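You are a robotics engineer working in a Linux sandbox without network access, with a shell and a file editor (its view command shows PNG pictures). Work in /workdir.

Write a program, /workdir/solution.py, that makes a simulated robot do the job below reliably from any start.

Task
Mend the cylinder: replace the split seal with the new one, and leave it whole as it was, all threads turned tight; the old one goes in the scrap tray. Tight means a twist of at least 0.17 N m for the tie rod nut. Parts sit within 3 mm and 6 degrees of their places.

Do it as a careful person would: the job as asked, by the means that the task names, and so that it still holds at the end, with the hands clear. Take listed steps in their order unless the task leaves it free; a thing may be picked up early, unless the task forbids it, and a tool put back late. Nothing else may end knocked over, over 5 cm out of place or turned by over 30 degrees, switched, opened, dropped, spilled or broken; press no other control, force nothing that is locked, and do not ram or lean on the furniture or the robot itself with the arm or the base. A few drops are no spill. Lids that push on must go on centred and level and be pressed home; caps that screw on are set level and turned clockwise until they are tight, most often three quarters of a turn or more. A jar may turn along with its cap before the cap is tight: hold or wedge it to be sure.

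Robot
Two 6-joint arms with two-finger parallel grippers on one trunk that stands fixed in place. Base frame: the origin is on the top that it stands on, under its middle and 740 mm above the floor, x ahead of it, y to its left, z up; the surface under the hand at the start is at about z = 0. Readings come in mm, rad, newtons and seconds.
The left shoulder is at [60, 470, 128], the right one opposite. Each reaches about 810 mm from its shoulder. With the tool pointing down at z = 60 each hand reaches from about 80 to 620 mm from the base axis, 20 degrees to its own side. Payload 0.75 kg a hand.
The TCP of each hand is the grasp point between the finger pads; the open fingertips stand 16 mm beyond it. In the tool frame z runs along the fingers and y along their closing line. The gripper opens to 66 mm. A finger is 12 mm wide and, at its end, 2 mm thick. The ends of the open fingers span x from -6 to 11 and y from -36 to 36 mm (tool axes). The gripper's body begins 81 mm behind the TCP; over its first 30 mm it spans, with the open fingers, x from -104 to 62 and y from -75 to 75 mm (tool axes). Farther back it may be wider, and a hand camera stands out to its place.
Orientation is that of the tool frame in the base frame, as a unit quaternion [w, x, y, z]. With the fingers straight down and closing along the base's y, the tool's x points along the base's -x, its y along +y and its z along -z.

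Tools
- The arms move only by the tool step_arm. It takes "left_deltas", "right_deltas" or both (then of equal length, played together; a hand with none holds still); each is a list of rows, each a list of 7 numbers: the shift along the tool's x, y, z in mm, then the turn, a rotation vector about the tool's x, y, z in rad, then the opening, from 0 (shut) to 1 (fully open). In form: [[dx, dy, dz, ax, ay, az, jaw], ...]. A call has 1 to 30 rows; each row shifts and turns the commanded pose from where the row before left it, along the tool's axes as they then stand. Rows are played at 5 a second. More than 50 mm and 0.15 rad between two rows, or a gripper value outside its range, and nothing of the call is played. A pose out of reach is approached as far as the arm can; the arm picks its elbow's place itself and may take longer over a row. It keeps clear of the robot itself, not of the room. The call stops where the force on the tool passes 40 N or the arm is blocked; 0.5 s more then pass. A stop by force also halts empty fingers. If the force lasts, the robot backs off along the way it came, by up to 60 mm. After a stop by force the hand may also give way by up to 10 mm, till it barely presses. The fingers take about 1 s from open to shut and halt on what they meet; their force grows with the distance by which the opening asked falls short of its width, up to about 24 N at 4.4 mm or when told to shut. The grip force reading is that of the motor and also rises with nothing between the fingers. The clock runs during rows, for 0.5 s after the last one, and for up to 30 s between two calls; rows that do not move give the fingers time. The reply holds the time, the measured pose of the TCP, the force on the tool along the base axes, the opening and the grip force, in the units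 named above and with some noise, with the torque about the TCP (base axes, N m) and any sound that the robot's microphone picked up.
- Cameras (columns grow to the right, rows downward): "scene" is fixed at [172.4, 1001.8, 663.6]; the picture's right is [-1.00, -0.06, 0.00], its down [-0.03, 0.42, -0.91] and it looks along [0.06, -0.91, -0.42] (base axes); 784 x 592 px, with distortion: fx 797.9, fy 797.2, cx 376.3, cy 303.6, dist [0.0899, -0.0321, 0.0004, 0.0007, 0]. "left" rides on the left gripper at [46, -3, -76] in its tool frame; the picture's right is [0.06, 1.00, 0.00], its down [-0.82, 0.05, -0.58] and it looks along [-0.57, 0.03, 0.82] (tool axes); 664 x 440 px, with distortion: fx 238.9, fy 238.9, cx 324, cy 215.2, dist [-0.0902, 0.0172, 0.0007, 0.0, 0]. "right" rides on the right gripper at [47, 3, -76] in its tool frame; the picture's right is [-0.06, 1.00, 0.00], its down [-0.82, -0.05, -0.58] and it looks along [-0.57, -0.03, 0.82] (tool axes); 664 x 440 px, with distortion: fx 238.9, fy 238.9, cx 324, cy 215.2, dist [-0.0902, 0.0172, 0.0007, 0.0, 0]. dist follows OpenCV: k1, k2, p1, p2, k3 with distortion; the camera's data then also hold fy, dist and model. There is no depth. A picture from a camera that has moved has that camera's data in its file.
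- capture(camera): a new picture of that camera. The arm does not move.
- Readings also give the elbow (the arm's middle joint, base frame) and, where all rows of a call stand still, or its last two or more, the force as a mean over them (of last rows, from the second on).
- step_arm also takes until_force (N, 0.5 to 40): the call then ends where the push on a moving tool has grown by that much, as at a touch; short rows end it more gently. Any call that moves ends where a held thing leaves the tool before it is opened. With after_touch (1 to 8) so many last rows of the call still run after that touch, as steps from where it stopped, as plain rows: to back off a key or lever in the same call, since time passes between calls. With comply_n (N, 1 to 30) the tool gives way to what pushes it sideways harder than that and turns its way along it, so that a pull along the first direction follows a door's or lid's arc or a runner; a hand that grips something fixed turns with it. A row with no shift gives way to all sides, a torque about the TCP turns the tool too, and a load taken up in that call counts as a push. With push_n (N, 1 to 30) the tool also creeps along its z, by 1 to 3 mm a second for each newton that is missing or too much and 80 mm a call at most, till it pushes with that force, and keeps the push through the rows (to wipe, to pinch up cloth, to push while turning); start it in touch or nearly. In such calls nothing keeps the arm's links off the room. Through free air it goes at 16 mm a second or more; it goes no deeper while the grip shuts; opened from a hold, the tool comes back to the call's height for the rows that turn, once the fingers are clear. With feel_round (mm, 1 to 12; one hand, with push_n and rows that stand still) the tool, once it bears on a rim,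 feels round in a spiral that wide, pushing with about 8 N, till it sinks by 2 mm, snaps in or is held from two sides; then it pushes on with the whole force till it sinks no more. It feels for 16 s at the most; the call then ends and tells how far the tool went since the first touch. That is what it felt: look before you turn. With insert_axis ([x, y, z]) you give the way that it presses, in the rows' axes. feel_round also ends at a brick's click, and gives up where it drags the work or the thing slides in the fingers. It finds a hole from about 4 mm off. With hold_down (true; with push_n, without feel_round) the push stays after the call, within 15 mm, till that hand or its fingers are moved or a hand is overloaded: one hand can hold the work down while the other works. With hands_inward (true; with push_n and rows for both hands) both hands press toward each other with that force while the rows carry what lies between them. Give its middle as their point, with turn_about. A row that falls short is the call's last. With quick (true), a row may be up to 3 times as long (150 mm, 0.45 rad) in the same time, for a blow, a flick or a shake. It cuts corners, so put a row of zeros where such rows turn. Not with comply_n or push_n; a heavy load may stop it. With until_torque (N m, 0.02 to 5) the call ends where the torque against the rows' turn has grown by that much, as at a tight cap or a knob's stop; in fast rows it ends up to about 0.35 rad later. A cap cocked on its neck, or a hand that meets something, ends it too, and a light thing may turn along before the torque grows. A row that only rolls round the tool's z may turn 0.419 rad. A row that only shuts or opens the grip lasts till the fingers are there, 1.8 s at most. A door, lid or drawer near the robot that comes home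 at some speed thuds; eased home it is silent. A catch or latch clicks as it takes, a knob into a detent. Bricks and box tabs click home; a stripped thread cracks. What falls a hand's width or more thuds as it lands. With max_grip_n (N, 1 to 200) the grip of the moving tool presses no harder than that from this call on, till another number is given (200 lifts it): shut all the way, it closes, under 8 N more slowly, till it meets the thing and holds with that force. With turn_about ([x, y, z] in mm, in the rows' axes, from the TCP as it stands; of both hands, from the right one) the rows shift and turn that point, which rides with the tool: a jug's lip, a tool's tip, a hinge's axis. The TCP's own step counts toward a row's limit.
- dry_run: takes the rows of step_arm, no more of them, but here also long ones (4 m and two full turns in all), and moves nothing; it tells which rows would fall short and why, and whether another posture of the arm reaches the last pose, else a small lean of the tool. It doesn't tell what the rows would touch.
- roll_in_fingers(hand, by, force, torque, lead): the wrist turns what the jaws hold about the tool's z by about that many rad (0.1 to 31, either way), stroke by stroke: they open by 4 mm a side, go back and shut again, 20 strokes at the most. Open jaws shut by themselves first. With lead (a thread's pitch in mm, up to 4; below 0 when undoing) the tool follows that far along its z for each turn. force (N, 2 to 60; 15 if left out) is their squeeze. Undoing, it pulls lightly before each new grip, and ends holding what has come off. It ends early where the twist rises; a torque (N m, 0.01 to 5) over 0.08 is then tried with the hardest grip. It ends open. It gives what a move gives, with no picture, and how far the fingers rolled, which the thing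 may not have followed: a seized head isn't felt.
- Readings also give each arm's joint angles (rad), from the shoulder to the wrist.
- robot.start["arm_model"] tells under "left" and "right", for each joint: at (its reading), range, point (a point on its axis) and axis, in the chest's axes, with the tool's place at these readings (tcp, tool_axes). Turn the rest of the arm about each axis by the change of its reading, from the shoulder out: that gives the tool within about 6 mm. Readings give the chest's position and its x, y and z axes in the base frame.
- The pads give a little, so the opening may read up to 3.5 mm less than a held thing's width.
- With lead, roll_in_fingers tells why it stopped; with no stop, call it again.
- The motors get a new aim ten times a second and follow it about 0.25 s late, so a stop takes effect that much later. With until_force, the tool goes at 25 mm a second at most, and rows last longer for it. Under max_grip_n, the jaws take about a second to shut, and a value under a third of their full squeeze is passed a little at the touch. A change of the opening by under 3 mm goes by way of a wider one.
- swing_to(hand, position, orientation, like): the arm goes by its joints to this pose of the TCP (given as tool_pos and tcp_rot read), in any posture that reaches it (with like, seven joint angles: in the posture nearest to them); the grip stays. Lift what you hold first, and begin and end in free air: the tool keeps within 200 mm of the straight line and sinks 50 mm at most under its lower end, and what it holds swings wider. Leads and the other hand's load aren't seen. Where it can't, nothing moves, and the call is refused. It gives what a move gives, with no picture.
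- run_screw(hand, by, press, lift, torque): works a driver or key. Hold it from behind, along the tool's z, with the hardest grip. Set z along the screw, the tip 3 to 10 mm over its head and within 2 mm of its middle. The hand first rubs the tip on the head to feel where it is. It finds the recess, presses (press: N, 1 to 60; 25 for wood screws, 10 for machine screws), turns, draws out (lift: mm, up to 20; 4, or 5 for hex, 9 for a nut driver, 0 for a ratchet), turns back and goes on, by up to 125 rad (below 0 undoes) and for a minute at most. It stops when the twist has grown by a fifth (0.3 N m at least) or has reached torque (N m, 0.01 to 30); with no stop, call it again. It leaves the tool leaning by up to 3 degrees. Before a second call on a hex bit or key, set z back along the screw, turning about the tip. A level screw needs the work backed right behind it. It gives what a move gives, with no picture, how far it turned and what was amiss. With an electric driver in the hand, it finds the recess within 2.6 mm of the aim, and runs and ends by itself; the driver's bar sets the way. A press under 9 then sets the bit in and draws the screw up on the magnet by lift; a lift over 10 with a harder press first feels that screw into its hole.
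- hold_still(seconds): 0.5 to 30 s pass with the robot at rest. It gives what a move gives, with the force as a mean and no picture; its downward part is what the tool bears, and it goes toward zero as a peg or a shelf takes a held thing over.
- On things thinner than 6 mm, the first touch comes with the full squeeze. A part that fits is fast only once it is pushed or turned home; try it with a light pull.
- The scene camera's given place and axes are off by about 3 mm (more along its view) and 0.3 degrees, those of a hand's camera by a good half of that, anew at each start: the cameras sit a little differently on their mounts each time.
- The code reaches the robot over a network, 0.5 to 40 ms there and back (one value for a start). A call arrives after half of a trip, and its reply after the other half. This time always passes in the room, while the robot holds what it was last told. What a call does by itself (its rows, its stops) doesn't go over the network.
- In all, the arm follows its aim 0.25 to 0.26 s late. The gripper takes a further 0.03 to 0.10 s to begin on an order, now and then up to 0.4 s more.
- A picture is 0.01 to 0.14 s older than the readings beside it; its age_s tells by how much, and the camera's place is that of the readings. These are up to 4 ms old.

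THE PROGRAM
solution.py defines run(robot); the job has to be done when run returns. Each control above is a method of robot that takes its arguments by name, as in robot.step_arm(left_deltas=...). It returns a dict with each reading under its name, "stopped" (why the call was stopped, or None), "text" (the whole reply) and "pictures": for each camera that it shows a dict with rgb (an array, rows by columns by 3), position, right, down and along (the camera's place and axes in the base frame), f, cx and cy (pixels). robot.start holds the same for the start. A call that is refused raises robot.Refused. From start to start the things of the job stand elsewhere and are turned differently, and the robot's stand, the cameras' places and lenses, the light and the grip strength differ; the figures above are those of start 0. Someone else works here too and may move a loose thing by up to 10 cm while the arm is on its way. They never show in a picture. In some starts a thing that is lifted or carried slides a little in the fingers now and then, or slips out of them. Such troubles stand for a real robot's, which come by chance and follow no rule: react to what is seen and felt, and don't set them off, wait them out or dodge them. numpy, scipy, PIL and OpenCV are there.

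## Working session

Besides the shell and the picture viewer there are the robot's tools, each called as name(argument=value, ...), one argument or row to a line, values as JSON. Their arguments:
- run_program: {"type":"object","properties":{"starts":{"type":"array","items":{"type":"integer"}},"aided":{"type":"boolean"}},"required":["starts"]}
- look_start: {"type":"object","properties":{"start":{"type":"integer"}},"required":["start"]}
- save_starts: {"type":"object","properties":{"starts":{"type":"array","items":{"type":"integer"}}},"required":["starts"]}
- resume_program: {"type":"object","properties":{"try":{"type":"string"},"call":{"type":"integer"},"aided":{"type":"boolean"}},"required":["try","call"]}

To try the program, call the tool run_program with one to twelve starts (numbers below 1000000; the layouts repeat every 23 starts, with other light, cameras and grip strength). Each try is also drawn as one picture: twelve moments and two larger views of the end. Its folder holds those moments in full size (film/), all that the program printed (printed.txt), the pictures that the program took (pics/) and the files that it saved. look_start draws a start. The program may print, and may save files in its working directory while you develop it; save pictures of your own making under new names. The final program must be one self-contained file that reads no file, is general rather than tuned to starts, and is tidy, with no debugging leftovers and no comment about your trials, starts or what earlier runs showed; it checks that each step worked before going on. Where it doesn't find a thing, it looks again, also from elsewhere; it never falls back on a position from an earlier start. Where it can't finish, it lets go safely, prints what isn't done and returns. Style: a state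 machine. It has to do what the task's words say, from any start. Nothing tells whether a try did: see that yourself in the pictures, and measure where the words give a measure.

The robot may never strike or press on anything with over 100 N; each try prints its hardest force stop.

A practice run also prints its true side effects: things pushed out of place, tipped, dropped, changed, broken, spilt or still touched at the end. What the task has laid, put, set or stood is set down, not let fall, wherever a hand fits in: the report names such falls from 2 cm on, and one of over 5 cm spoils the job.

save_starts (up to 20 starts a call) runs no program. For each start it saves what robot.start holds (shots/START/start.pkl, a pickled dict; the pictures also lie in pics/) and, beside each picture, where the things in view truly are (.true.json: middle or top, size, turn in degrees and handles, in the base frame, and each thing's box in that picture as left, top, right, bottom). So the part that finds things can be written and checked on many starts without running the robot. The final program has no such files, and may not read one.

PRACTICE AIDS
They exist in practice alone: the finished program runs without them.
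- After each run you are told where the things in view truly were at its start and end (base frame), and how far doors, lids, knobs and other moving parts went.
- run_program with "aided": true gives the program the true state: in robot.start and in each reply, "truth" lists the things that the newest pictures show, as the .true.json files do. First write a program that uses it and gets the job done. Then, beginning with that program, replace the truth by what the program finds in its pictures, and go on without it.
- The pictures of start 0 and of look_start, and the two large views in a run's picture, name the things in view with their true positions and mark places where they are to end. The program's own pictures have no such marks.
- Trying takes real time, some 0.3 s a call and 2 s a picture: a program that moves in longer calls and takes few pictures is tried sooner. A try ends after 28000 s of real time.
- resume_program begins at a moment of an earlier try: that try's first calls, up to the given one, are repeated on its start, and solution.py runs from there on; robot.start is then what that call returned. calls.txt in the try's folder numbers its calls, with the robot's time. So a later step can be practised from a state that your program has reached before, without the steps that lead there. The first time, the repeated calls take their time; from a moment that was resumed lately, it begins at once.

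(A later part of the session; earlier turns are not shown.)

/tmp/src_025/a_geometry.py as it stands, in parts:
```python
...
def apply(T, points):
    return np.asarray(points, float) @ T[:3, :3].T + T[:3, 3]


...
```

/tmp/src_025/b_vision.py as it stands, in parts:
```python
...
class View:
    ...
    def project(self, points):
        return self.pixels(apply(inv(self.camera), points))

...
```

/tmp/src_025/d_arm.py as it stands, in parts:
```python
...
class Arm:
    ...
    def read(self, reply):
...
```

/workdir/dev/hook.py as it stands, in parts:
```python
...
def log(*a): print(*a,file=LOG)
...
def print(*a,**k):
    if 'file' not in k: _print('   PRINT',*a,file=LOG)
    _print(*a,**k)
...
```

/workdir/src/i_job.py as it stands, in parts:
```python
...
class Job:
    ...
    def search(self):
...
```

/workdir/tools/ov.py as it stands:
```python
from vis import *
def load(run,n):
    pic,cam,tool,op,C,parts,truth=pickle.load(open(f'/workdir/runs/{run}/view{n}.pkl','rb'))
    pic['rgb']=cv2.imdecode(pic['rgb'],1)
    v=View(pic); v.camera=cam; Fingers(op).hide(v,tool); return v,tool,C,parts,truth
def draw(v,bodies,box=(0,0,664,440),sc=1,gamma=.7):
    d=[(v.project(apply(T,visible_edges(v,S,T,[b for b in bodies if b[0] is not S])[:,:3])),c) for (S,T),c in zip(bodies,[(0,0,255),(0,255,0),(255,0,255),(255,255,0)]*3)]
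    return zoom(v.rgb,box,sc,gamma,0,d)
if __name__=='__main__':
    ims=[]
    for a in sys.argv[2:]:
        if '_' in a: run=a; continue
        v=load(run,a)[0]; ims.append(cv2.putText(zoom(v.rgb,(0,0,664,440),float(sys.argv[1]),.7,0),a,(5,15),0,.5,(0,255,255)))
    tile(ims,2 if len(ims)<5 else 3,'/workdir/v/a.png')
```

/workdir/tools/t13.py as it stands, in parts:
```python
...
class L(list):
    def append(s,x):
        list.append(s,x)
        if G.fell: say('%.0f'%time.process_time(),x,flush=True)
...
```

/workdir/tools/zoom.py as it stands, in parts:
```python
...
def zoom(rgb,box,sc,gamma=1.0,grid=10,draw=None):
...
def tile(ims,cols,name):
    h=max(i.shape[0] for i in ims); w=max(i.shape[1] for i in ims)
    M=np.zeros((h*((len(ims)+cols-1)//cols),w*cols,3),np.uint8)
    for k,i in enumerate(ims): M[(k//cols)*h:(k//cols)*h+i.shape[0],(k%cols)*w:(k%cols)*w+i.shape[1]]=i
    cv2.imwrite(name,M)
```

```bash
cd /workdir; cat src/b_vision.py
```

```text
# --------------------------------------------------------------------------------------
# Pictures, and solids whose outlines are fitted to them
# --------------------------------------------------------------------------------------

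DARK, BLUE, YELLOW, ANY = range(4)      # how a solid differs from what lies beyond its edge


class View:
    """A picture with its lens, the camera's reported pose and its colour gradients."""

    def __init__(self, picture):
        self.rgb = np.asarray(picture["rgb"])
        self.height, self.width = self.rgb.shape[:2]
        self.focal = np.array([picture["f"], picture.get("fy", picture["f"])], float)
        self.centre = np.array([picture["cx"], picture["cy"]], float)
        self.dist = np.asarray(picture.get("dist", np.zeros(5)), float)
        axes = np.column_stack([picture["right"], picture["down"], picture["along"]])
        self.reported = pose(picture["position"], nearest_rotation(axes))
        self.camera = self.reported
        self.hidden = np.zeros((self.height, self.width), np.uint8)
        smooth = cv2.GaussianBlur(self.rgb.astype(np.float32), (0, 0), 0.7)
        red, green, blue = cv2.split(smooth)
        self.grey = (red + green + blue) / 3
        level = cv2.GaussianBlur(self.grey, (0, 0), 4) + 25
        layers = cv2.merge([self.grey, blue - red, green - (red + blue) / 2])
        self.slopes = [cv2.Sobel(layers, cv2.CV_32F, *d, scale=1 / 8) / level[..., None]
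                       for d in ((1, 0), (0, 1))]

    def pixels(self, points):
        """Pixels of points given in the camera's frame."""
        flat = points[..., :2] / np.maximum(points[..., 2:], 1e-3)
        x, y = flat[..., 0], flat[..., 1]
        k1, k2, p1, p2, k3 = self.dist
        rr = np.minimum(x * x + y * y, 9)
        radial = 1 + rr * (k1 + rr * (k2 + rr * k3))
        bent = np.stack([x * radial + 2 * p1 * x * y + p2 * (rr + 2 * x * x),
                         y * radial + p1 * (rr + 2 * y * y) + 2 * p2 * x * y], -1)
        return bent * self.focal + self.centre

    def project(self, points):
        return self.pixels(apply(inv(self.camera), points))

    def rays(self, pixels):
        matrix = np.array([[self.focal[0], 0, self.centre[0]], [0, self.focal[1], self.centre[1]], [0, 0, 1]])
        flat = cv2.undistortPointsIter(np.asarray(pixels, float).reshape(-1, 1, 2), matrix, self.dist,
                                       None, None, (cv2.TERM_CRITERIA_COUNT, 20, 0)).reshape(-1, 2)
        return unit(np.c_[flat, np.ones(len(flat))]) @ self.camera[:3, :3].T

    def on_level(self, pixels, z):
        """Where the rays through these pixels meet the level plane at height z."""
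        rays, eye = self.rays(pixels), self.camera[:3, 3]
        return eye + rays * ((z - eye[2]) / np.minimum(rays[:, 2], -1e-3))[:, None]

    def shows(self, pixels, border=3):
        u, v = np.round(pixels).astype(int).T
        inside = (u >= border) & (v >= border) & (u < self.width - border) & (v < self.height - border)
        return inside & (self.hidden[v.clip(0, self.height - 1), u.clip(0, self.width - 1)] == 0)

    def edge_strength(self, pixels, normals, kinds):
        """How well the picture at pixels[i, j] shows an edge of kinds[i] that faces along normals[i]."""
        grid = np.ascontiguousarray(pixels, np.float32)
        du, dv = (cv2.remap(s, grid, None, cv2.INTER_LINEAR) for s in self.slopes)
        across = du * normals[:, 0, None, None] + dv * normals[:, 1, None, None]
        along = dv * normals[:, 0, None, None] - du * normals[:, 1, None, None]
        kinds = kinds[:, None]

        def by_kind(slope):
            return np.select([kinds == DARK, kinds == BLUE, kinds == YELLOW],
                             [slope[..., 0], -slope[..., 1], slope[..., 1]], np.linalg.norm(slope, axis=-1))
        return np.maximum(by_kind(across) - 0.7 * abs(by_kind(along)), 0)


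def edge_points(points, tangents, outward, kind):
    """Rows of: point, tangent, a direction that leads off the solid, kind."""
    points = np.asarray(points, float).reshape(-1, 3)
    rows = np.empty((len(points), 10))
    rows[:, :3], rows[:, 3:6], rows[:, 6:9], rows[:, 9] = points, tangents, outward, kind
    return rows


def line_points(a, b, spacing, outward, kind):
    a, b = np.asarray(a, float), np.asarray(b, float)
    count = max(1, int(np.linalg.norm(b - a) / spacing))
    return edge_points(a + np.outer((np.arange(count) + 0.5) / count, b - a), unit(b - a), outward, kind)


def slab(eye, ways, normal, offset, enter, leave):
    """Narrows the stretches (enter, leave) of the rays eye + t ways to the side normal . x <= offset."""
    rate = ways @ normal
    t = (offset - eye @ normal) / np.where(abs(rate) < 1e-9, 1e-9, rate)
    return np.where(rate < 0, np.maximum(enter, t), enter), np.where(rate >= 0, np.minimum(leave, t), leave)


class Round:
    """An upright cylinder, perhaps bored. edges: t(op rim), b(ottom rim), s(ides), c(reases), h(ole)."""

    def __init__(self, radius, low, high, kind=ANY, edges="tbs", at=(0, 0), bore=0):
        self.radius, self.low, self.high, self.kind, self.edges = radius, low, high, kind, edges
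        self.at, self.bore = np.array([*at, 0.0]), bore

    def outline(self, eye, spacing):
        eye = eye - self.at
        rows = [np.empty((0, 10))]
        count = int(np.clip(2 * np.pi * self.radius / spacing, 12, 90))
        angles = np.arange(count) * 2 * np.pi / count
        radial = np.c_[np.cos(angles), np.sin(angles), np.zeros(count)]
        around = np.cross(Z, radial)
        facing = radial @ eye > self.radius
        for letter, z, up in (("t", self.high, 1), ("b", self.low, -1)):
            if letter in self.edges:
                cap_seen = up * (eye[2] - z) > 0
                ring = edge_points(radial * self.radius + z * Z, around, radial + up * Z, self.kind)
                rows.append(ring[facing != cap_seen])
                if "c" in self.edges and cap_seen:
                    ring[:, 9] = ANY
                    rows.append(ring[facing])
        if "h" in self.edges and eye[2] > self.high:
            rows.append(edge_points(radial * self.bore + self.high * Z, around, -radial, ANY))
        reach = np.hypot(*eye[:2])
        if "s" in self.edges and reach > self.radius:
            for sign in (-1, 1):
                side = rot(Z * sign * np.arccos(self.radius / reach)) @ np.array([*eye[:2] / reach, 0])
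                foot = side * self.radius
                rows.append(line_points(foot + self.low * Z, foot + self.high * Z, spacing, side, self.kind))
        rows = np.vstack(rows)
        rows[:, :3] += self.at
        return rows

    def crossing(self, eye, ways):
        eye = eye - self.at
        a, b = np.maximum((ways[:, :2] ** 2).sum(1), 1e-12), ways[:, :2] @ eye[:2]

        def within(radius):
            root = np.sqrt(np.maximum(b * b - a * (eye[:2] @ eye[:2] - radius ** 2), 0))
            return (-b - root) / a, (-b + root) / a
        enter, leave = within(self.radius)
        enter, leave = slab(eye, ways, Z, self.high, enter, leave)
        enter, leave = slab(eye, ways, -Z, -self.low, enter, leave)
        if self.bore:
            first, last = within(self.bore)
            enter = np.where((first <= enter) & (enter < last), last, enter)
        return enter, leave


class Prism:
    """An upright prism over a convex polygon (anticlockwise). edges as for Round."""

    def __init__(self, corners, low, high, kind=ANY, edges="tbs"):
        self.corners = np.c_[np.asarray(corners, float), np.zeros(len(corners))]
        self.low, self.high, self.kind, self.edges = low, high, kind, edges
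        self.normals = unit(np.cross(np.roll(self.corners, -1, 0) - self.corners, Z))

    def outline(self, eye, spacing):
        rows = [np.empty((0, 10))]
        facing = ((eye - self.corners) * self.normals).sum(1) > 0
        for i, (a, b) in enumerate(zip(self.corners, np.roll(self.corners, -1, 0))):
            for letter, z, up in (("t", self.high, 1), ("b", self.low, -1)):
                cap_seen = up * (eye[2] - z) > 0
                crease = facing[i] and cap_seen
                if letter in self.edges and (facing[i] != cap_seen or crease and "c" in self.edges):
                    rows.append(line_points(a + z * Z, b + z * Z, spacing, self.normals[i] + up * Z,
                                            ANY if crease else self.kind))
            if "s" in self.edges and facing[i] != facing[i - 1]:
                rows.append(line_points(a + self.low * Z, a + self.high * Z, spacing,
                                        self.normals[i] + self.normals[i - 1], self.kind))
        return np.vstack(rows)

    def crossing(self, eye, ways):
        span = slab(eye, ways, Z, self.high, np.full(len(ways), -1e9), np.full(len(ways), 1e9))
        span = slab(eye, ways, -Z, -self.low, *span)
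        for corner, normal in zip(self.corners, self.normals):
            span = slab(eye, ways, normal, corner @ normal, *span)
        return span


class Placed:
    """A solid that stands at a pose within a larger body."""

    def __init__(self, solid, T):
        self.solid, self.T, self.back = solid, T, inv(T)

    def outline(self, eye, spacing):
        rows, R = self.solid.outline(apply(self.back, eye), spacing), self.T[:3, :3]
        return np.c_[apply(self.T, rows[:, :3]), rows[:, 3:6] @ R.T, rows[:, 6:9] @ R.T, rows[:, 9]]

    def crossing(self, eye, ways):
        return self.solid.crossing(apply(self.back, eye), ways @ self.T[:3, :3])


class Silhouette:
    """Solids of one colour, of which only the common outline shows."""

    def __init__(self, solids):
        self.solids = solids

    def outline(self, eye, spacing):
        rows = np.vstack([solid.outline(eye, spacing) for solid in self.solids])
        beyond = eye + 2 * (rows[:, :3] + 0.3 * rows[:, 6:9] - eye)
        return rows[~covered(eye, beyond, [(self.solids, np.eye(4))])]

    def crossing(self, eye, ways):
        return self.solids[0].crossing(eye, ways)


def placed(solids, T):
    return [Placed(solid, T) for solid in solids]


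def covered(eye, points, bodies):
    """Which points lie behind one of the bodies, each a pair of solids and pose."""
    hidden = np.zeros(len(points), bool)
    lengths = np.linalg.norm(points - eye, axis=1)
    for solids, T in bodies:
        local_eye, ways = apply(inv(T), eye), unit(points - eye) @ T[:3, :3]
        for solid in solids:
            enter, leave = solid.crossing(local_eye, ways)
            hidden |= np.minimum(leave, lengths) - np.maximum(enter, 0) > 0.6
    return hidden


def visible_edges(view, solids, T, others):
    """The edge points of a body that the view shows, as rows in the frame of its pose T."""
    eye = view.camera[:3, 3]
    local_eye = apply(inv(T), eye)
    spacing = np.linalg.norm(local_eye) * 3.0 / view.focal[0]
    rows = np.vstack([solid.outline(local_eye, spacing) for solid in solids])
    points = apply(T, rows[:, :3])
    in_camera = apply(inv(view.camera), points)
    keep = (in_camera[:, 2] > 15) & view.shows(view.pixels(in_camera))
    rows, points = rows[keep], points[keep]
    return rows[~covered(eye, points, [(solids, T), *others])]


def edge_pixels(view, rows, T):
    """Pixels of edge points, and the edges' outward normals in the picture."""
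    to_camera = inv(view.camera) @ T
    here, ahead, outside = (view.pixels(apply(to_camera, rows[:, :3] + offset))
                            for offset in (0, 0.2 * rows[:, 3:6], 0.2 * rows[:, 6:9]))
    normals = unit(ahead - here)[:, ::-1] * [1, -1]
    return here, normals * np.where(((outside - here) * normals).sum(1) < 0, -1, 1)[:, None]


def saturate(strength):
    return strength / (strength + 0.05)


def best_shift(view, rows, T, reach):
    """The shift in the picture that lays the edges best on the picture's, and its score."""
    rows = rows[::max(1, len(rows) // 250)]
    here, normals = edge_pixels(view, rows, T)
    steps = np.arange(-reach, reach + 0.1, 1.5)
    shifts = np.stack(np.meshgrid(steps, steps), -1).reshape(-1, 2)
    scores = saturate(view.edge_strength(here[:, None] + shifts, normals, rows[:, 9])).mean(0)
    scores *= 1 - 0.15 * (shifts ** 2).sum(1) / reach ** 2
    return shifts[scores.argmax()], scores.max()


def match_edges(view, rows, T, reach):
    """For each edge point: its pixel, its normal, the distance to the picture's edge and a weight."""
    here, normals = edge_pixels(view, rows, T)
    offsets = np.arange(-reach - 0.5, reach + 0.6, 0.5)
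    line = here[:, None] + normals[:, None] * offsets[:, None]
    sideways = normals[:, None, ::-1] * [1, -1]
    profile = sum(view.edge_strength(line + k * sideways, normals, rows[:, 9]) for k in (-1, 0, 1)) / 3
    middle = profile[:, 1:-1]
    peaks = (middle >= profile[:, :-2]) & (middle > profile[:, 2:])
    merit = peaks * np.sqrt(middle) * np.exp(-0.8 * (offsets[1:-1] / reach) ** 2)
    index, best = np.arange(len(rows)), merit.argmax(1) + 1
    before, peak, after = (profile[index, best + k] for k in (-1, 0, 1))
    distance = offsets[best] + 0.25 * ((before - after) / np.minimum(before - 2 * peak + after, -1e-9)).clip(-1, 1)
    return here, normals, distance, (merit.max(1) > 0) * saturate(peak) ** 2


def pixel_jacobian(view, rows, T, here):
    """How the points' pixels move with a nudge of T."""
    to_camera = inv(view.camera)
    sizes = np.array([0.1] * 3 + [0.001] * 3)
    return np.stack([(view.pixels(apply(to_camera @ nudged(T, step), rows[:, :3])) - here) / size
                     for step, size in zip(np.diag(sizes), sizes)], -1)


class Fit:
    """The pose of a body as its outline in one or more views tells it.

    guess and spread (three lengths and three angles, or their covariance) say what is known before;
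    the search reaches as many pixels from the guess. support is the share of the outline that the pictures confirm."""

    def __init__(self, views, solids, guess, spread, others=(), search=0, start=None):
        self.views, self.solids, self.others = views, solids, others
        spread = np.asarray(spread, float)
        self.guess, self.prior = guess, np.linalg.inv(spread if spread.ndim == 2 else np.diag(spread ** 2))
        self.pose = guess if start is None else start
        self.support, self.count, self.information = 0.0, 0, self.prior
        if search:
            self.shift(search)
        for reach in (5, 4, 3, 2, 2):
            self.refine(reach)

    def advance(self, J, residuals, weights):
        information = (J.T * weights) @ J + self.prior
        pull = J.T @ (weights * residuals) + self.prior @ difference(self.guess, self.pose)
        return np.linalg.solve(information, pull), information

    def shift(self, reach):
        view = self.views[-1]
        rows = visible_edges(view, self.solids, self.pose, self.others)
        if len(rows) >= 8:
            shift, _ = best_shift(view, rows, self.pose, reach)
            J = pixel_jacobian(view, rows, self.pose, edge_pixels(view, rows, self.pose)[0]).reshape(-1, 6)
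            step, _ = self.advance(J, np.tile(shift, len(rows)), np.full(len(J), 4 / len(rows)))
            self.pose = nudged(self.pose, step)

    def refine(self, reach):
        parts = []
        for view in self.views:
            rows = visible_edges(view, self.solids, self.pose, self.others)
            if len(rows):
                here, normals, distance, weight = match_edges(view, rows, self.pose, reach)
                J = (pixel_jacobian(view, rows, self.pose, here) * normals[..., None]).sum(1)
                parts.append(np.c_[J, distance, weight])
        if not parts:
            self.support, self.count = 0.0, 0
            return
        parts = np.vstack(parts)
        J, distance, weight = parts[:, :6], parts[:, 6], parts[:, 7]
        step = np.zeros(6)
        for scale in np.linspace(0.5, 0.25, 5) * reach:
            trust = weight / (1 + ((distance - J @ step) / scale) ** 2) ** 1.5
            step, self.information = self.advance(J, distance, trust)
        self.pose = nudged(self.pose, step)
        self.count = len(parts)
        self.support = float(np.mean((abs(distance - J @ step) < 1.0) & (weight > 0.06)))

    @property
    def doubt(self):
        return np.sqrt(np.diag(np.linalg.inv(self.information)))
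```

```bash
cd /workdir/tools; python3 - <<'E'
from ov import *
ims=[]
for n in (69,77,79,86,89,83):
    v,tool,C,parts,truth=load('029_start119',n)
    u,w=v.project(apply(C,np.array([[10,8,145.]])))[0]
    u=int(np.clip(u,60,604)); w=int(np.clip(w,50,390))
    ims.append(zoom(v.rgb,(u-60,w-50,u+60,w+50),4,.55,0))
tile(ims,3,'/workdir/v/a.png')
E
cat ../src/f_search.py
```

```text
# --------------------------------------------------------------------------------------
# Searching a picture for a thing by its colours
# --------------------------------------------------------------------------------------


def ramp(values, none, full):
    return ((values - none) / (full - none)).clip(0, 1).astype(np.float32)


def colour_layers(view):
    """How much each pixel looks like each material, judged against the colour of the bench."""
    red, green, blue = cv2.split(np.log(cv2.GaussianBlur(view.rgb.astype(np.float32), (0, 0), 1) + 8))
    tones = cv2.merge([red - green, blue - green, (red + green + blue) / 3])
    pixels = np.mgrid[4:view.width:8, 4:view.height:8].reshape(2, -1).T
    ground = view.on_level(pixels, 0)
    samples = tones[pixels[:, 1], pixels[:, 0]]
    near = view.shows(pixels) & (abs(ground[:, :2] - [250, 0]) < [300, 550]).all(1)
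    greenish = (abs(samples[:, :2] - [-0.12, -0.05]) < [0.2, 0.22]).all(1) & (samples[:, 2] > 3.7)
    if (near & greenish).sum() > 30:
        samples = samples[near & greenish]
    bench = np.array([np.percentile(samples[:, 0], 30), *np.median(samples[:, 1:], axis=0)])
    for _ in range(4):
        misses = np.linalg.norm(samples[:, :2] - bench[:2], axis=1)
        bench = np.median(samples[misses <= max(0.05, misses.min())], axis=0)
    redder, bluer, lighter = cv2.split(tones - bench.astype(np.float32))
    slope = np.sqrt(view.slopes[0] ** 2 + view.slopes[1] ** 2).max(2)
    return {"bench": ramp(np.hypot(redder, 0.6 * bluer), 0.085, 0.045) * ramp(lighter, -1.2, -0.9),
            "blue": ramp(bluer - redder, 0.2, 0.4), "bright blue": ramp(bluer - redder, 0.6, 1.0),
            "warm": ramp(redder - bluer, 0.45, 0.8), "orange": ramp(redder, 0.3, 0.5) * ramp(bluer, -0.1, -0.3),
            "dark": ramp(lighter, -0.5, -1.0) * ramp(abs(redder - bluer), 0.6, 0.4),
            "pale": ramp(lighter, 0.05, 0.25) * ramp(abs(redder - bluer), 0.6, 0.4), "edge": saturate(slope)}


def ring(inner, outer):
    return lambda x, y: (inner <= np.hypot(x, y)) & (np.hypot(x, y) <= outer)


def frame(half_x, half_y, inner, outer):
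    """The band that lies from inner to outer beyond a rectangle."""
    def inside(x, y):
        beyond = np.maximum(abs(x) - half_x, abs(y) - half_y)
        return (inner <= beyond) & (beyond <= outer)
    return inside


class Pattern:
    """Patches of colour that give a thing away. Each is a weight, a layer, a height and a level shape.

    They lie within radius of its middle and are tried every step millimetres, at each of the turns;
    a score under least means that it is not there."""

    def __init__(self, radius, step, turns, least, *patches):
        self.radius, self.step, self.turns, self.least, self.patches = radius, step, turns, least, patches

    def candidates(self, view, around, reach, count=3):
        """The likeliest places on the bench within reach of a point, best first: (score, pose)."""
        layers, step = colour_layers(view), self.step
        offsets = np.arange(-reach - self.radius, reach + self.radius + step, step)
        grid = np.stack(np.meshgrid(around[0] + offsets, around[1] + offsets, indexing="ij"), -1)
        x, y = np.mgrid[-self.radius:self.radius + 0.1:step, -self.radius:self.radius + 0.1:step]
        maps = [self.level_map(view, layers[layer], grid, height) for _, layer, height, _ in self.patches]
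        scores = np.zeros((len(self.turns), *grid.shape[:2]), np.float32)
        for score, turn in zip(scores, self.turns):
            for (weight, _, _, shape), (values, seen) in zip(self.patches, maps):
                kernel = np.float32(shape(x * np.cos(turn) + y * np.sin(turn), y * np.cos(turn) - x * np.sin(turn)))
                total, share = (cv2.filter2D(m, -1, kernel / kernel.sum()) for m in (values, seen))
                score += weight * total / np.maximum(share, 0.7 if weight > 0 else 0.05)
        best, found = scores.max(0), []
        best[np.linalg.norm(grid - around[:2], axis=2) > reach] = -1
        for _ in range(count):
            i, j = np.unravel_index(best.argmax(), best.shape)
            found.append((float(best[i, j]), pose([*grid[i, j], 0], rot(Z * self.turns[scores[:, i, j].argmax()]))))
            best[np.linalg.norm(grid - grid[i, j], axis=2) < 0.6 * self.radius] = -1
        return found

    @staticmethod
    def level_map(view, layer, grid, height):
        points = apply(inv(view.camera), np.dstack([grid, np.full(grid.shape[:2], height)]))
        pixels = view.pixels(points)
        seen = np.float32(view.shows(pixels.reshape(-1, 2)).reshape(grid.shape[:2]) & (points[..., 2] > 20))
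        return cv2.remap(layer, np.float32(pixels), None, cv2.INTER_LINEAR) * seen, seen


CYLINDER_LOOKS = Pattern(96, 4, np.radians(np.arange(-90, 90, 7.5)), 0.45,
                         (0.7, "blue", 10, frame(60, 80, -18, -2)), (-0.7, "blue", 5, frame(60, 80, 7, 16)),
                         (-0.3, "bright blue", 10, frame(60, 80, -18, -2)), (0.25, "warm", 143, ring(0, 13)),
                         (0.3, "dark", 145, lambda x, y: np.hypot(abs(x) - 28, abs(y) - 28) < 9))
TRAY_LOOKS = Pattern(92, 4, np.radians(np.arange(-90, 90, 5)), 0.55,
                     (1, "orange", 16, frame(65, 55, -25, 0)), (-1, "orange", 16, frame(65, 55, 2, 12)))
NEW_SEAL_LOOKS, OLD_SEAL_LOOKS = (Pattern(40, 2.5, [0], 0.5, (1, layer, 10, ring(14, 23)), (-1, layer, 7, ring(33, 40)))
                                  for layer in ("bright blue", "warm"))
NUT_LOOKS = Pattern(30, 2, [0], 0.5, (1, "dark", 11, ring(0, 11)), (-1, "dark", 11, ring(23, 30)))
HEAD_LOOKS = Pattern(60, 2, np.radians(np.arange(-45, 45, 7.5)), 0.6,
                     (0.6, "warm", 37, ring(6, 14)), (-0.6, "warm", 37, ring(27, 33)),
                     (0.8, "edge", 22.5, frame(38, 38, -1.2, 1.2)), (-0.3, "bench", 22.5, frame(38, 38, -12, -2)))
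BARREL_LOOKS = Pattern(39, 1.5, [0], 0.12, (1.5, "edge", 79.3, ring(24, 29)), (-1, "edge", 79.3, ring(17, 21)),
                       (-1, "edge", 79.3, ring(33, 38)))
LYING_BARREL_LOOKS = Pattern(68, 4, [0], 0.3, (1, "pale", 35, ring(0, 24)), (-1, "pale", 35, ring(58, 68)))
```

View /workdir/v/a.png

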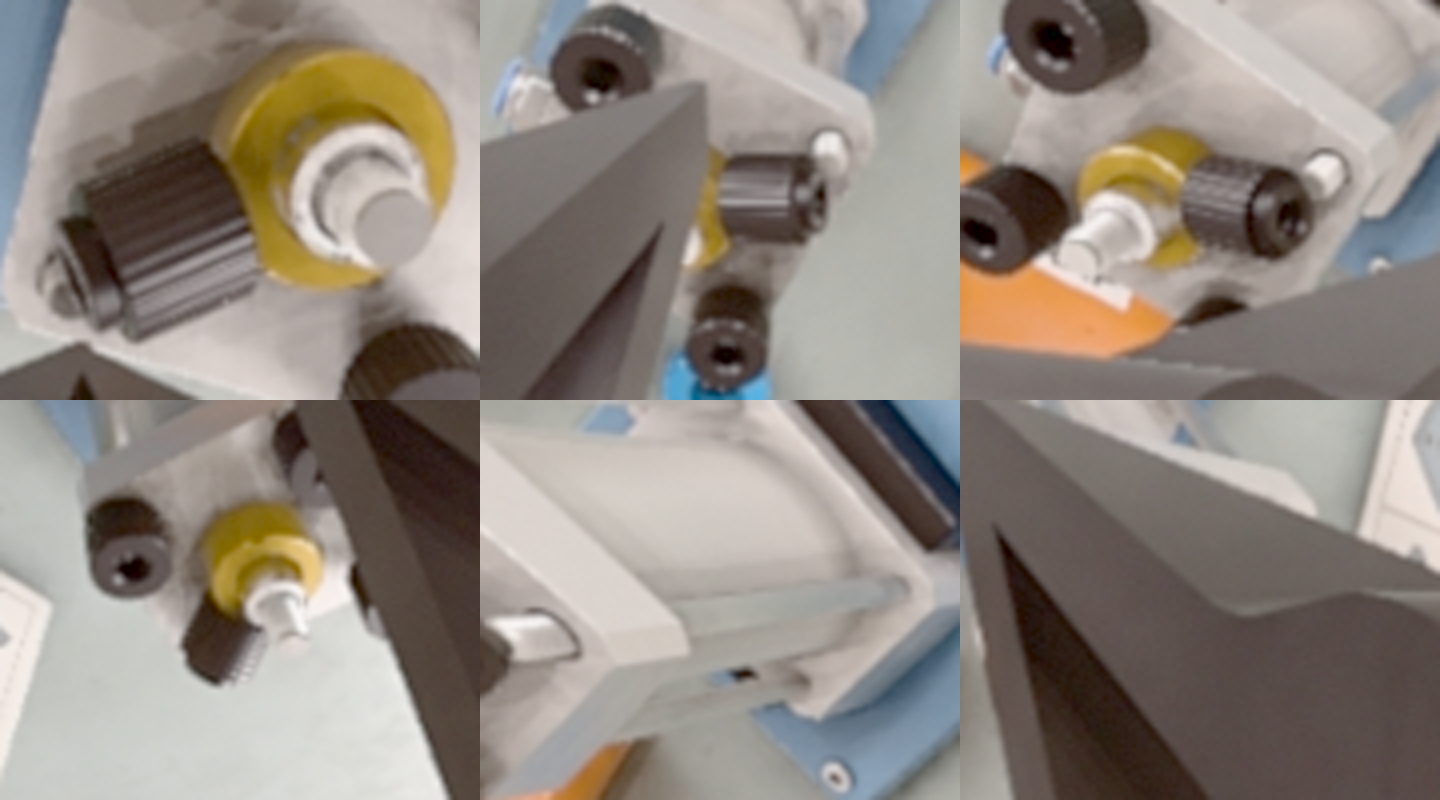

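```bash
cd /workdir; python3 - <<'E'
import glob,re
for f in sorted(glob.glob('runs/02[0349]_start*/log.txt')):
    L=open(f).read().split('\n')
    for i,l in enumerate(L):
        if 'PRINT Setback' in l and ('left the fingers' in l or 'left the tool' in l):
            st=next(x for x in L[i::-1] if x.startswith('=='))
            at=next((x for x in L[i::-1] if x.startswith('  sight')),'')
            nxt=next((x for x in L[i:] if x.startswith(('  standing','  mounted'))),'')
            m=re.search(r'at \[[^\]]*\]',at); t=re.search(r'\[\(\[.*?\)\]',nxt)
            print(f[5:-8],st[3:40],l[18:50],m and m.group(0),t and t.group(0))
E
grep -n "" runs/029_start123/log.txt | sed -n '/SCREW second nut/,$p' | tail -130 | grep -v "^[0-9]*:  travel" | cut -c1-200 | awk '/second nut/{p=1} p' | sed -n 1,5p
```

```text
023_start10 LIFT barrel call 285 t 547.3 cpu 112 the barrel has left the fingers. at [242.   -0.9 182.4] [([243.0, 0.0], [34.0, 114.0], -88.0, 0)]
023_start10 LIFT barrel call 311 t 575.3 cpu 114 stopped in row 20 (left hand): t at [243.5  -0.6 179.4] [([243.0, 0.0], [34.0, 114.0], -91.0, 0)]
023_start10 FIT second nut call 610 t 1038.8 cpu  stopped in row 10 (right hand):  at [ 242.2 -143.7   64.7] [([360.0, -175.0], [0.0, 22.0], 4.0, 180)]
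024_start75 LIFT head call 449 t 843.1 cpu 174 the head has left the fingers. at [ 331.3 -500.3   83.7] [([331.0, -495.0], [0.0, 39.0], -151.0, 0)]
024_start77 PARK first nut call 67 t 161.2 cpu 76 stopped in row 7 (right hand): t at [272.7 -71.7 196.5] [([271.0, -128.0], [132.0, 154.0], -90.0, 0)]
024_start77 FIT fourth nut call 693 t 1283.0 cpu  stopped in row 9 (right hand): t at [ 317.8 -237.8   67.8] [([365.0, -288.0], [0.0, 22.0], -133.0, 90)]
024_start79 UNSCREW third nut call 132 t 287.2 cp stopped in row 4 (left hand): th at [214.   27.2 170.4] [([215.0, 28.0], [139.0, 161.0], -86.0, 0)]
024_start80 LIFT first nut call 461 t 839.7 cpu 1 the first nut has left the finge at [252.3 136.9  65.2] [([271.0, 119.0], [-3.0, 25.0], -139.0, 90)]
024_start80 LIFT fourth nut call 766 t 1384.4 cpu stopped in row 7 (right hand): t at [ 263.4 -289.    44. ] [([263.0, -286.0], [0.0, 22.0], -176.0, 0)]
029_start115 PARK third nut call 181 t 365.6 cpu 8 stopped in row 22 (left hand): t at [215.3  26.3 195.2] [([234.0, 151.0], [0.0, 22.0], -70.0, 0)]
029_start115 LIFT head call 439 t 779.3 cpu 135 stopped in row 7 (left hand): th at [121.3 165.3  63.3] [([116.0, 165.0], [0.0, 39.0], -102.0, 0)]
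029_start119 LIFT first nut call 67 t 160.1 cpu 62 the first nut has left the finge at [269.9  27.8 197.9] [([263.0, 16.0], [129.0, 165.0], -78.0, 105)]
029_start120 PARK fourth nut call 229 t 457.7 cpu  stopped in row 16 (right hand):  at [ 270.6 -126.2  193.8] [([343.0, -265.0], [0.0, 22.0], -123.0, 0)]
029_start120 LIFT third nut call 619 t 1110.3 cpu  the third nut has left the finge at [ 339.9 -266.2   67.8] [([324.0, -279.0], [0.0, 22.0], -108.0, 0)]
418:== TIGHTEN second nut call 708 t 1207.0 cpu 144
420:  sight 711 r 0.78/426 fix [-0.2 -0.6 -0.5  0.1 -0.2  0. ] at [ 214.9 -127.1  202.2]
421:  sight 713 r 0.79/447 fix [ 0.1  0.1 -0.1  0.2 -0.1 -0. ] at [ 215.7 -129.4  177.2]
422:  settle True 1 [ 0.1 -0.6 -2.2 -0.   0.   0.3]
423:  move 715 z 159.0 miss [-0.8  0.6 -0.7 -0.2  0.1 -0.2] F [0.8 0.  4.8]
```

```bash
cd /workdir; n=$(grep -n "fingers are 18" runs/029_start123/log.txt | cut -d: -f1); sed -n "$((n-32)),$((n+75))p" runs/029_start123/log.txt | cut -c1-210
```

```text
   ! 498 ['stopped in row 13 (right hand): the torque grew by the amount asked; the commanded pose is now the measured one']
  roll 498 5.70 4.92 M -0.27 w 21.4 g 30.8 [278.7 -70.4 158.8]
  move 500 z 178.1 miss [-0.7 -0.4 -4.2 -0.4  0.2 -0.1] F [-0.2  2.  -5.4]
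  sight 501 r 0.75/413 fix [ 0.1 -0.2  0.1 -0.1  0.2 -0. ] at [270.3 -72.5 174.1]
  mounted first nut 0.95/63 0.95/63 0.95/65 True rise 0.0 [-0.  -0.2 -0.2 -0.2  0.   0. ] [([271.0, -72.0], [132.0, 154.0], 157.0, 0)] [([243.0, -100.0], [22.0, 174.0], -90.0, 0)]
== FETCH second nut call 502 t 883.7 cpu 123
  travel r 503 504 [ 243.9 -245.4   80.8] heading -75 q [0.88, -0.09, 2.2, 0.03, 1.03, 2.15] miss [-0.6  0.5 -1.8]
  sight 505 r 0.94/68 fix [-0.1  0.2  0.   0.   0.  -0. ] at [ 243.1 -244.8   79.1]
  standing second nut True 84 84 89 33 46 61 75 55 64 45 34 52 53 56 55 39 59 67 55 56 51 46 43 40 50 53 0.52/56 [ 243.7 -245.6   -0.7  125.     0. ] [([243.0, -245.0], [0.0, 22.0], 154.0, 0)] None
  sight 507 r 0.77/52 fix [ 0.  -0.4 -0.1  0.   0.  -0.1] at [ 242.9 -245.1   46.3]
  standing second nut True 85 85 85 47 37 50 62 53 53 42 35 40 50 44 43 35 39 46 65 49 40 31 28 47 41 40 0.58/72 [ 243.8 -246.1   -0.3  125.     0. ] [([243.0, -245.0], [0.0, 22.0], 154.0, 0)] None
  settle True 1 [-0.4  0.7 -0.1 -0.2 -0.3 -0.2]
  move 509 z 26.7 miss [0.4 1.3 2.1 0.2 0.  0.1] F [-0.8  2.5  4.9]
  settle True 3 [-0.3  0.2 -0.8 -0.1  0.2 -0.1]
  take 514 22.0 30.6 [-0.7  0.   9.9]
== LIFT second nut call 514 t 901.5 cpu 126
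  sight 516 r 54 54 54 53 54 54 53 54 30 53 0.88/59 fix [-0.1  0.3  0.   0.1  0.   0.1] at [ 246.1 -244.3   68.2] load [ 246.  -245.    41.4  125.     0.8] slid [ 0.  -0.2 -0.2  0.1 -0.8  0. ] [([245.0, -244.0]
== FIT second nut call 516 t 903.5 cpu 127
  travel r 516 518 [ 214.8 -128.3  196.8] heading 65 q [1.14, 0.07, 1.6, 0.01, 1.49, -0.01] miss [ 0.2  0.1 -0.7]
  sight 519 r 62 62 59 63 63 57 55 64 38 53 0.74/358 fix [-0.  -0.4 -0.6  0.2 -0.1  0. ] at [ 214.9 -128.6  195.5] load [ 215.5 -128.5  168.7  -95.3    0.6] slid [ 0.  -0.  -0.  -0.  -0.2  0. ] [([215.0, -128.0
  sight 521 r 62 62 62 64 63 61 61 63 38 54 0.77/372 fix [-0.4 -0.2 -0.3  0.2 -0.1  0. ] at [ 215.  -128.4  174. ] load [ 215.4 -128.4  147.5  -95.3    0.4] slid [ 0.1  0.  -0.3  0.  -0.   0. ] [([215.0, -128.0
  settle True 0 [ 0.3 -0.3 -1.5  0.1 -0.3  0.2]
  move 522 z 161.0 miss [-0.3 -0.2  4.1  0.2 -0.1 -0. ] F [-0.4 -0.6 18.5]
  sight 523 r 59 59 55 58 60 58 57 58 37 56 0.75/370 fix [-0.1 -0.1 -0.2 -0.  -0.1 -0. ] at [ 214.5 -128.5  165. ] load [ 214.9 -128.5  138.5  -95.6    1.1] slid [ 0.  -0.1 -0.   0.2 -0.9  0. ] [([215.0, -128.0
== SCREW second nut call 525 t 920.1 cpu 130
  settle False 6 [-0.7  1.   0.2  0.1  0.1  0.2]
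  roll 535 5.70 5.68 M -0.01 w 21.9 g 30.4 [ 223.6 -125.9  166.3]
  roll 540 5.70 5.68 M 0.04 w 21.9 g 31.0 [ 223.5 -125.7  162.9]
  roll 545 5.70 5.69 M 0.01 w 22.0 g 31.2 [ 223.4 -125.7  161.5]
  roll 550 5.70 5.68 M 0.02 w 22.0 g 30.9 [ 223.3 -125.8  160.8]
   ! 555 ['stopped in row 14 (right hand): the torque grew by the amount asked; the commanded pose is now the measured one']
  roll 555 5.70 5.03 M -0.03 w 17.5 g 31.4 [ 218.6 -118.3  160.7]
   PRINT Setback: the fingers are 18 mm apart, not on the second nut.
   FAILED -> RECOVER
== RECOVER second nut call 555 t 970.7 cpu 130
  move 558 z 205.0 miss [ 0.2 -3.3 -0.5 -0.8 -0.   0.2] F [ 0.2  0.7 -5.6]
== SEARCH second nut call 558 t 974.7 cpu 130
  travel r 558 559 [ 189.3 -182.3  270. ] heading 65 q [1.14, -0.14, 1.59, 0.01, 1.71, -0.02] miss [ 1.1 -4.9 -0.8]
  sight 560 r 0.67/371 fix [-0.2 -0.1 -0.3  0.1 -0.   0. ] at [ 190.2 -187.3  268.9]
  mounted second nut 0.97/33 0.82/33 0.73/33 True rise 0.0 [ 0.3  0.3  0.4 -0.   0.   0. ] [([215.0, -128.0], [134.0, 156.0], 172.0, 0)] [([243.0, -100.0], [22.0, 174.0], -90.0, 0)]
== FETCH third nut call 560 t 980.0 cpu 131
  travel r 561 562 [ 316.5 -242.8   80.7] heading 40 q [0.72, 0.08, 1.99, 0.03, 1.07, -0.01] miss [ 1.9  3.1 -1.5]
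  sight 563 r 0.83/240 fix [ 0.4 -0.4  0.5 -0.   0.3 -0. ] at [ 318.9 -240.1   79.7]
  standing third nut True 0.92/50 [ 316.3 -243.    -0.2  170.1    0. ] [([315.0, -242.0], [0.0, 22.0], -174.0, 0)] None
  sight 565 r 0.80/87 fix [ 0.4 -0.2 -0.1 -0.  -0.1 -0. ] at [ 315.2 -242.    44.2]
  standing third nut True 0.89/63 [ 316.6 -243.    -0.3  170.1    0. ] [([315.0, -242.0], [0.0, 22.0], -174.0, 0)] None
  settle True 1 [-0.8 -0.  -2.6 -0.   0.1  0.4]
  move 567 z 26.7 miss [ 0.7  1.1 -0.6  0.  -0.1  0.2] F [0.7 0.8 5.7]
  settle True 2 [-0.5  0.6 -1.5 -0.  -0.  -0.1]
  take 571 21.2 31.3 [0.5 0.  8.8]
== LIFT third nut call 571 t 993.3 cpu 132
  sight 573 r 63 63 58 63 63 59 63 63 32 62 0.84/194 fix [ 0.1  0.   0.3 -0.   0.2  0.1] at [ 317.  -240.1   65.8] load [ 317.1 -240.2   40.2  170.1    0.4] slid [-0.6 -0.2 -0.1  0.  -0.6 -0. ] [([315.0, -240.0
== FIT third nut call 573 t 995.3 cpu 132
  travel r 573 574 [214.8 -72.  195.7] heading 68 q [1.2, 0.25, 1.37, 0.0, 1.54, -0.01] miss [-0.5  2.6 -3.6]
  sight 575 r 62 62 57 60 61 58 57 63 34 55 0.66/359 fix [-0.2  0.2 -0.2  0.1 -0.2 -0.1] at [214.2 -69.2 191.9] load [ 214.7  -69.5  166.3 -161.8    1.2] slid [ 0.   0.  -0.1  0.  -0.1  0. ] [([215.0, -70.0], [
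  sight 577 r 62 62 64 62 61 65 58 62 34 53 0.68/336 fix [-0.  -0.3 -0.1  0.1  0.   0. ] at [215.8 -72.3 171.8] load [ 215.7  -72.8  146.3 -162.1    0.4] slid [ 0.1  0.  -0.2 -0.1 -0.2 -0. ] [([216.0, -73.0], [
  settle True 3 [-0.4 -0.3 -0.2  0.6  0.2 -0.3]
  move 581 z 160.0 miss [-0.4 -1.   4.4  0.4  0.   0.3] F [ 2.6  4.9 17.9]
  sight 582 r 68 68 65 63 63 69 64 63 41 28 0.72/326 fix [ 0.1 -0.2 -0.1  0.1 -0.1  0. ] at [214.6 -72.9 164.3] load [ 214.9  -72.5  139.  -161.6    1.7] slid [-0.7 -0.  -0.2  0.1 -1.2  0. ] [([215.0, -72.0], [
== SCREW third nut call 584 t 1011.9 cpu 135
  settle False 6 [-0.7 -0.2 -0.7 -0.2 -0.2  0. ]
  roll 594 5.70 5.68 M 0.03 w 21.8 g 31.2 [223.  -69.8 164.6]
  roll 599 5.70 5.68 M 0.02 w 21.8 g 30.7 [223.  -70.9 160.8]
  roll 604 5.70 5.68 M 0.03 w 22.2 g 30.5 [222.9 -70.7 159.9]
  roll 609 5.70 5.68 M 0.02 w 21.9 g 29.8 [222.9 -70.6 159.4]
  roll 614 5.70 5.68 M 0.04 w 22.2 g 31.1 [222.8 -70.3 158.4]
  roll 619 5.70 5.69 M 0.08 w 21.7 g 30.9 [223.  -70.4 156.8]
   ! 624 ['stopped in row 8 (right hand): the torque grew by the amount asked; the commanded pose is now the measured one']
  roll 624 5.70 2.92 M -0.15 w 21.5 g 31.1 [222.6 -70.9 156.6]
  move 626 z 178.1 miss [-0.2  0.1 -3.3 -0.5  0.1  0.5] F [-0.6  0.5 -6.6]
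  sight 627 r 0.75/370 fix [-0.1 -0.3  0.4  0.1 -0.2 -0.1] at [214.7 -72.3 175.3]
  mounted third nut 0.92/63 0.92/63 0.92/63 True rise 0.0 [ 0.1 -0.1 -0.5 -0.2 -0.   0. ] [([215.0, -72.0], [132.0, 154.0], -115.0, 0)] [([243.0, -100.0], [22.0, 174.0], -90.0, 0)]
== FETCH fourth nut call 628 t 1088.3 cpu 136
  travel r 629 630 [ 398.  -229.5   80.7] heading 64 q [0.61, 0.28, 1.71, 0.03, 1.16, -0.54] miss [-0.4 -1.3 -2.6]
  sight 631 r 0.75/114 fix [ 0.2  0.1  0.2  0.1  0.  -0.1] at [ 397.7 -230.6   78.2]
  standing fourth nut True 0.92/50 [ 397.8 -229.2   -0.6 -156.5    0. ] [([397.0, -229.0], [0.0, 22.0], -118.0, 0)] None
  sight 633 r 0.93/54 fix [ 0.3 -0.1 -0.   0.  -0.  -0. ] at [ 397.4 -228.1   44.9]
  standing fourth nut True 0.89/63 [ 397.6 -229.6   -0.3 -156.5    0. ] [([397.0, -229.0], [0.0, 22.0], -118.0, 0)] None
  settle True 1 [-0.6  0.3 -3.  -0.4  0.2  0.2]
  move 635 z 26.7 miss [ 0.5  0.8 -1.1  0.1  0.1 -0.2] F [0.6 2.3 4.7]
  settle True 3 [ 0.5  0.2 -0.9  0.2 -0.2 -0.1]
  take 640 21.1 30.9 [1.2 0.  9.5]
== LIFT fourth nut call 640 t 1104.5 cpu 137
  sight 642 r 60 60 57 59 61 59 58 61 43 30 0.86/79 fix [ 0.  -0.1  0.1  0.   0.   0. ] at [ 400.4 -227.9   65.4] load [ 400.5 -228.1   39.1 -156.5    1.1] slid [-0.9 -0.2 -0.1  0.  -1.2 -0. ] [([399.0, -228.0]
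== FIT fourth nut call 642 t 1106.5 cpu 138
  travel r 642 643 [ 271.4 -127.2  196.4] heading 57 q [1.02, 0.16, 1.48, 0.0, 1.52, -0.01] miss [-0.7  0.2 -2. ]
  sight 644 r 59 59 53 59 60 60 58 61 34 58 0.78/357 fix [ 0.  -0.6 -0.5  0.2  0.2  0. ] at [ 270.7 -127.5  193.9] load [ 270.7 -128.3  167.2 -162.4    0.7] slid [-0.  -0.   0.3  0.   0.6 -0. ] [([270.0, -128.0
  sight 646 r 57 57 55 55 57 57 56 56 38 58 0.77/362 fix [ 0.1 -0.1 -0.   0.1 -0.  -0. ] at [ 271.9 -126.9  175.9] load [ 271.9 -127.5  149.2 -162.7    0.4] slid [-0.  -0.   0.   0.1  0.   0. ] [([271.0, -127.0
  settle True 1 [ 0.5  0.1 -2.7 -0.4 -0.1 -0.1]
  move 648 z 161.2 miss [ 0.2 -0.8  3.7  0.  -0.3 -0.1] F [ 1.   2.  17.1]
  sight 649 r 55 55 57 55 56 54 55 55 51 47 0.75/366 fix [0.  0.1 0.1 0.1 0.  0. ] at [ 271.4 -128.1  165. ] load [ 271.5 -128.5  138.4 -162.7    0.6] slid [-0.   0.  -0.1  0.1 -0.3  0. ] [([271.0, -128.0], [13
== SCREW fourth nut call 651 t 1120.7 cpu 142
  settle True 1 [-0.4  0.5 -0.6  0.2 -0.1 -0.1]
  roll 656 5.70 5.68 M 0.02 w 21.8 g 30.7 [ 279.6 -126.1  166. ]
  roll 661 5.70 5.69 M 0.02 w 21.6 g 31.2 [ 279.3 -126.6  162.6]
  roll 666 5.70 5.69 M 0.08 w 22.0 g 30.7 [ 279.6 -125.9  161.7]
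  roll 671 5.70 5.68 M 0.00 w 21.7 g 30.9 [ 279.5 -126.1  160.8]
  roll 676 5.70 5.69 M 0.04 w 22.0 g 31.0 [ 279.5 -127.   160. ]
  roll 681 5.70 5.69 M 0.03 w 21.3 g 30.5 [ 279.6 -126.1  159.1]
   ! 686 ['stopped in row 9 (right hand): the torque grew by the amount asked; the commanded pose is now the measured one']
  roll 686 5.70 2.86 M -0.25 w 21.2 g 30.6 [ 277.9 -128.3  159.1]
  move 688 z 178.1 miss [ 0.9 -0.5 -3.2 -0.2  0.   1.2] F [-0.2  0.8 -7.4]
  sight 689 r 0.73/410 fix [ 0.1  0.1 -0.4  0.2  0.1  0.1] at [ 272.2 -128.3  174.5]
  mounted fourth nut 0.94/63 0.94/63 0.94/63 True rise 0.0 [ 0.1  0.  -0.7 -0.   0.1  0. ] [([271.0, -128.0], [132.0, 154.0], -88.0, 0)] [([243.0, -100.0], [22.0, 174.0], -90.0, 0)]
== TIGHTEN first nut call 690 t 1187.5 cpu 142
  travel r 691 692 [270.9 -71.9 205. ] heading 61 q [1.08, 0.3, 1.22, 0.02, 1.6, -0.01] miss [-2.2 -0.8  6.3]
  sight 693 r 0.72/241 fix [ 0.5 -0.4  1.1 -0.1 -0.   0. ] at [269.1 -73.1 212.4]
  sight 695 r 0.76/215 fix [-0.3  0.6 -0.   0.1 -0.  -0.1] at [272.5 -71.1 177. ]
```

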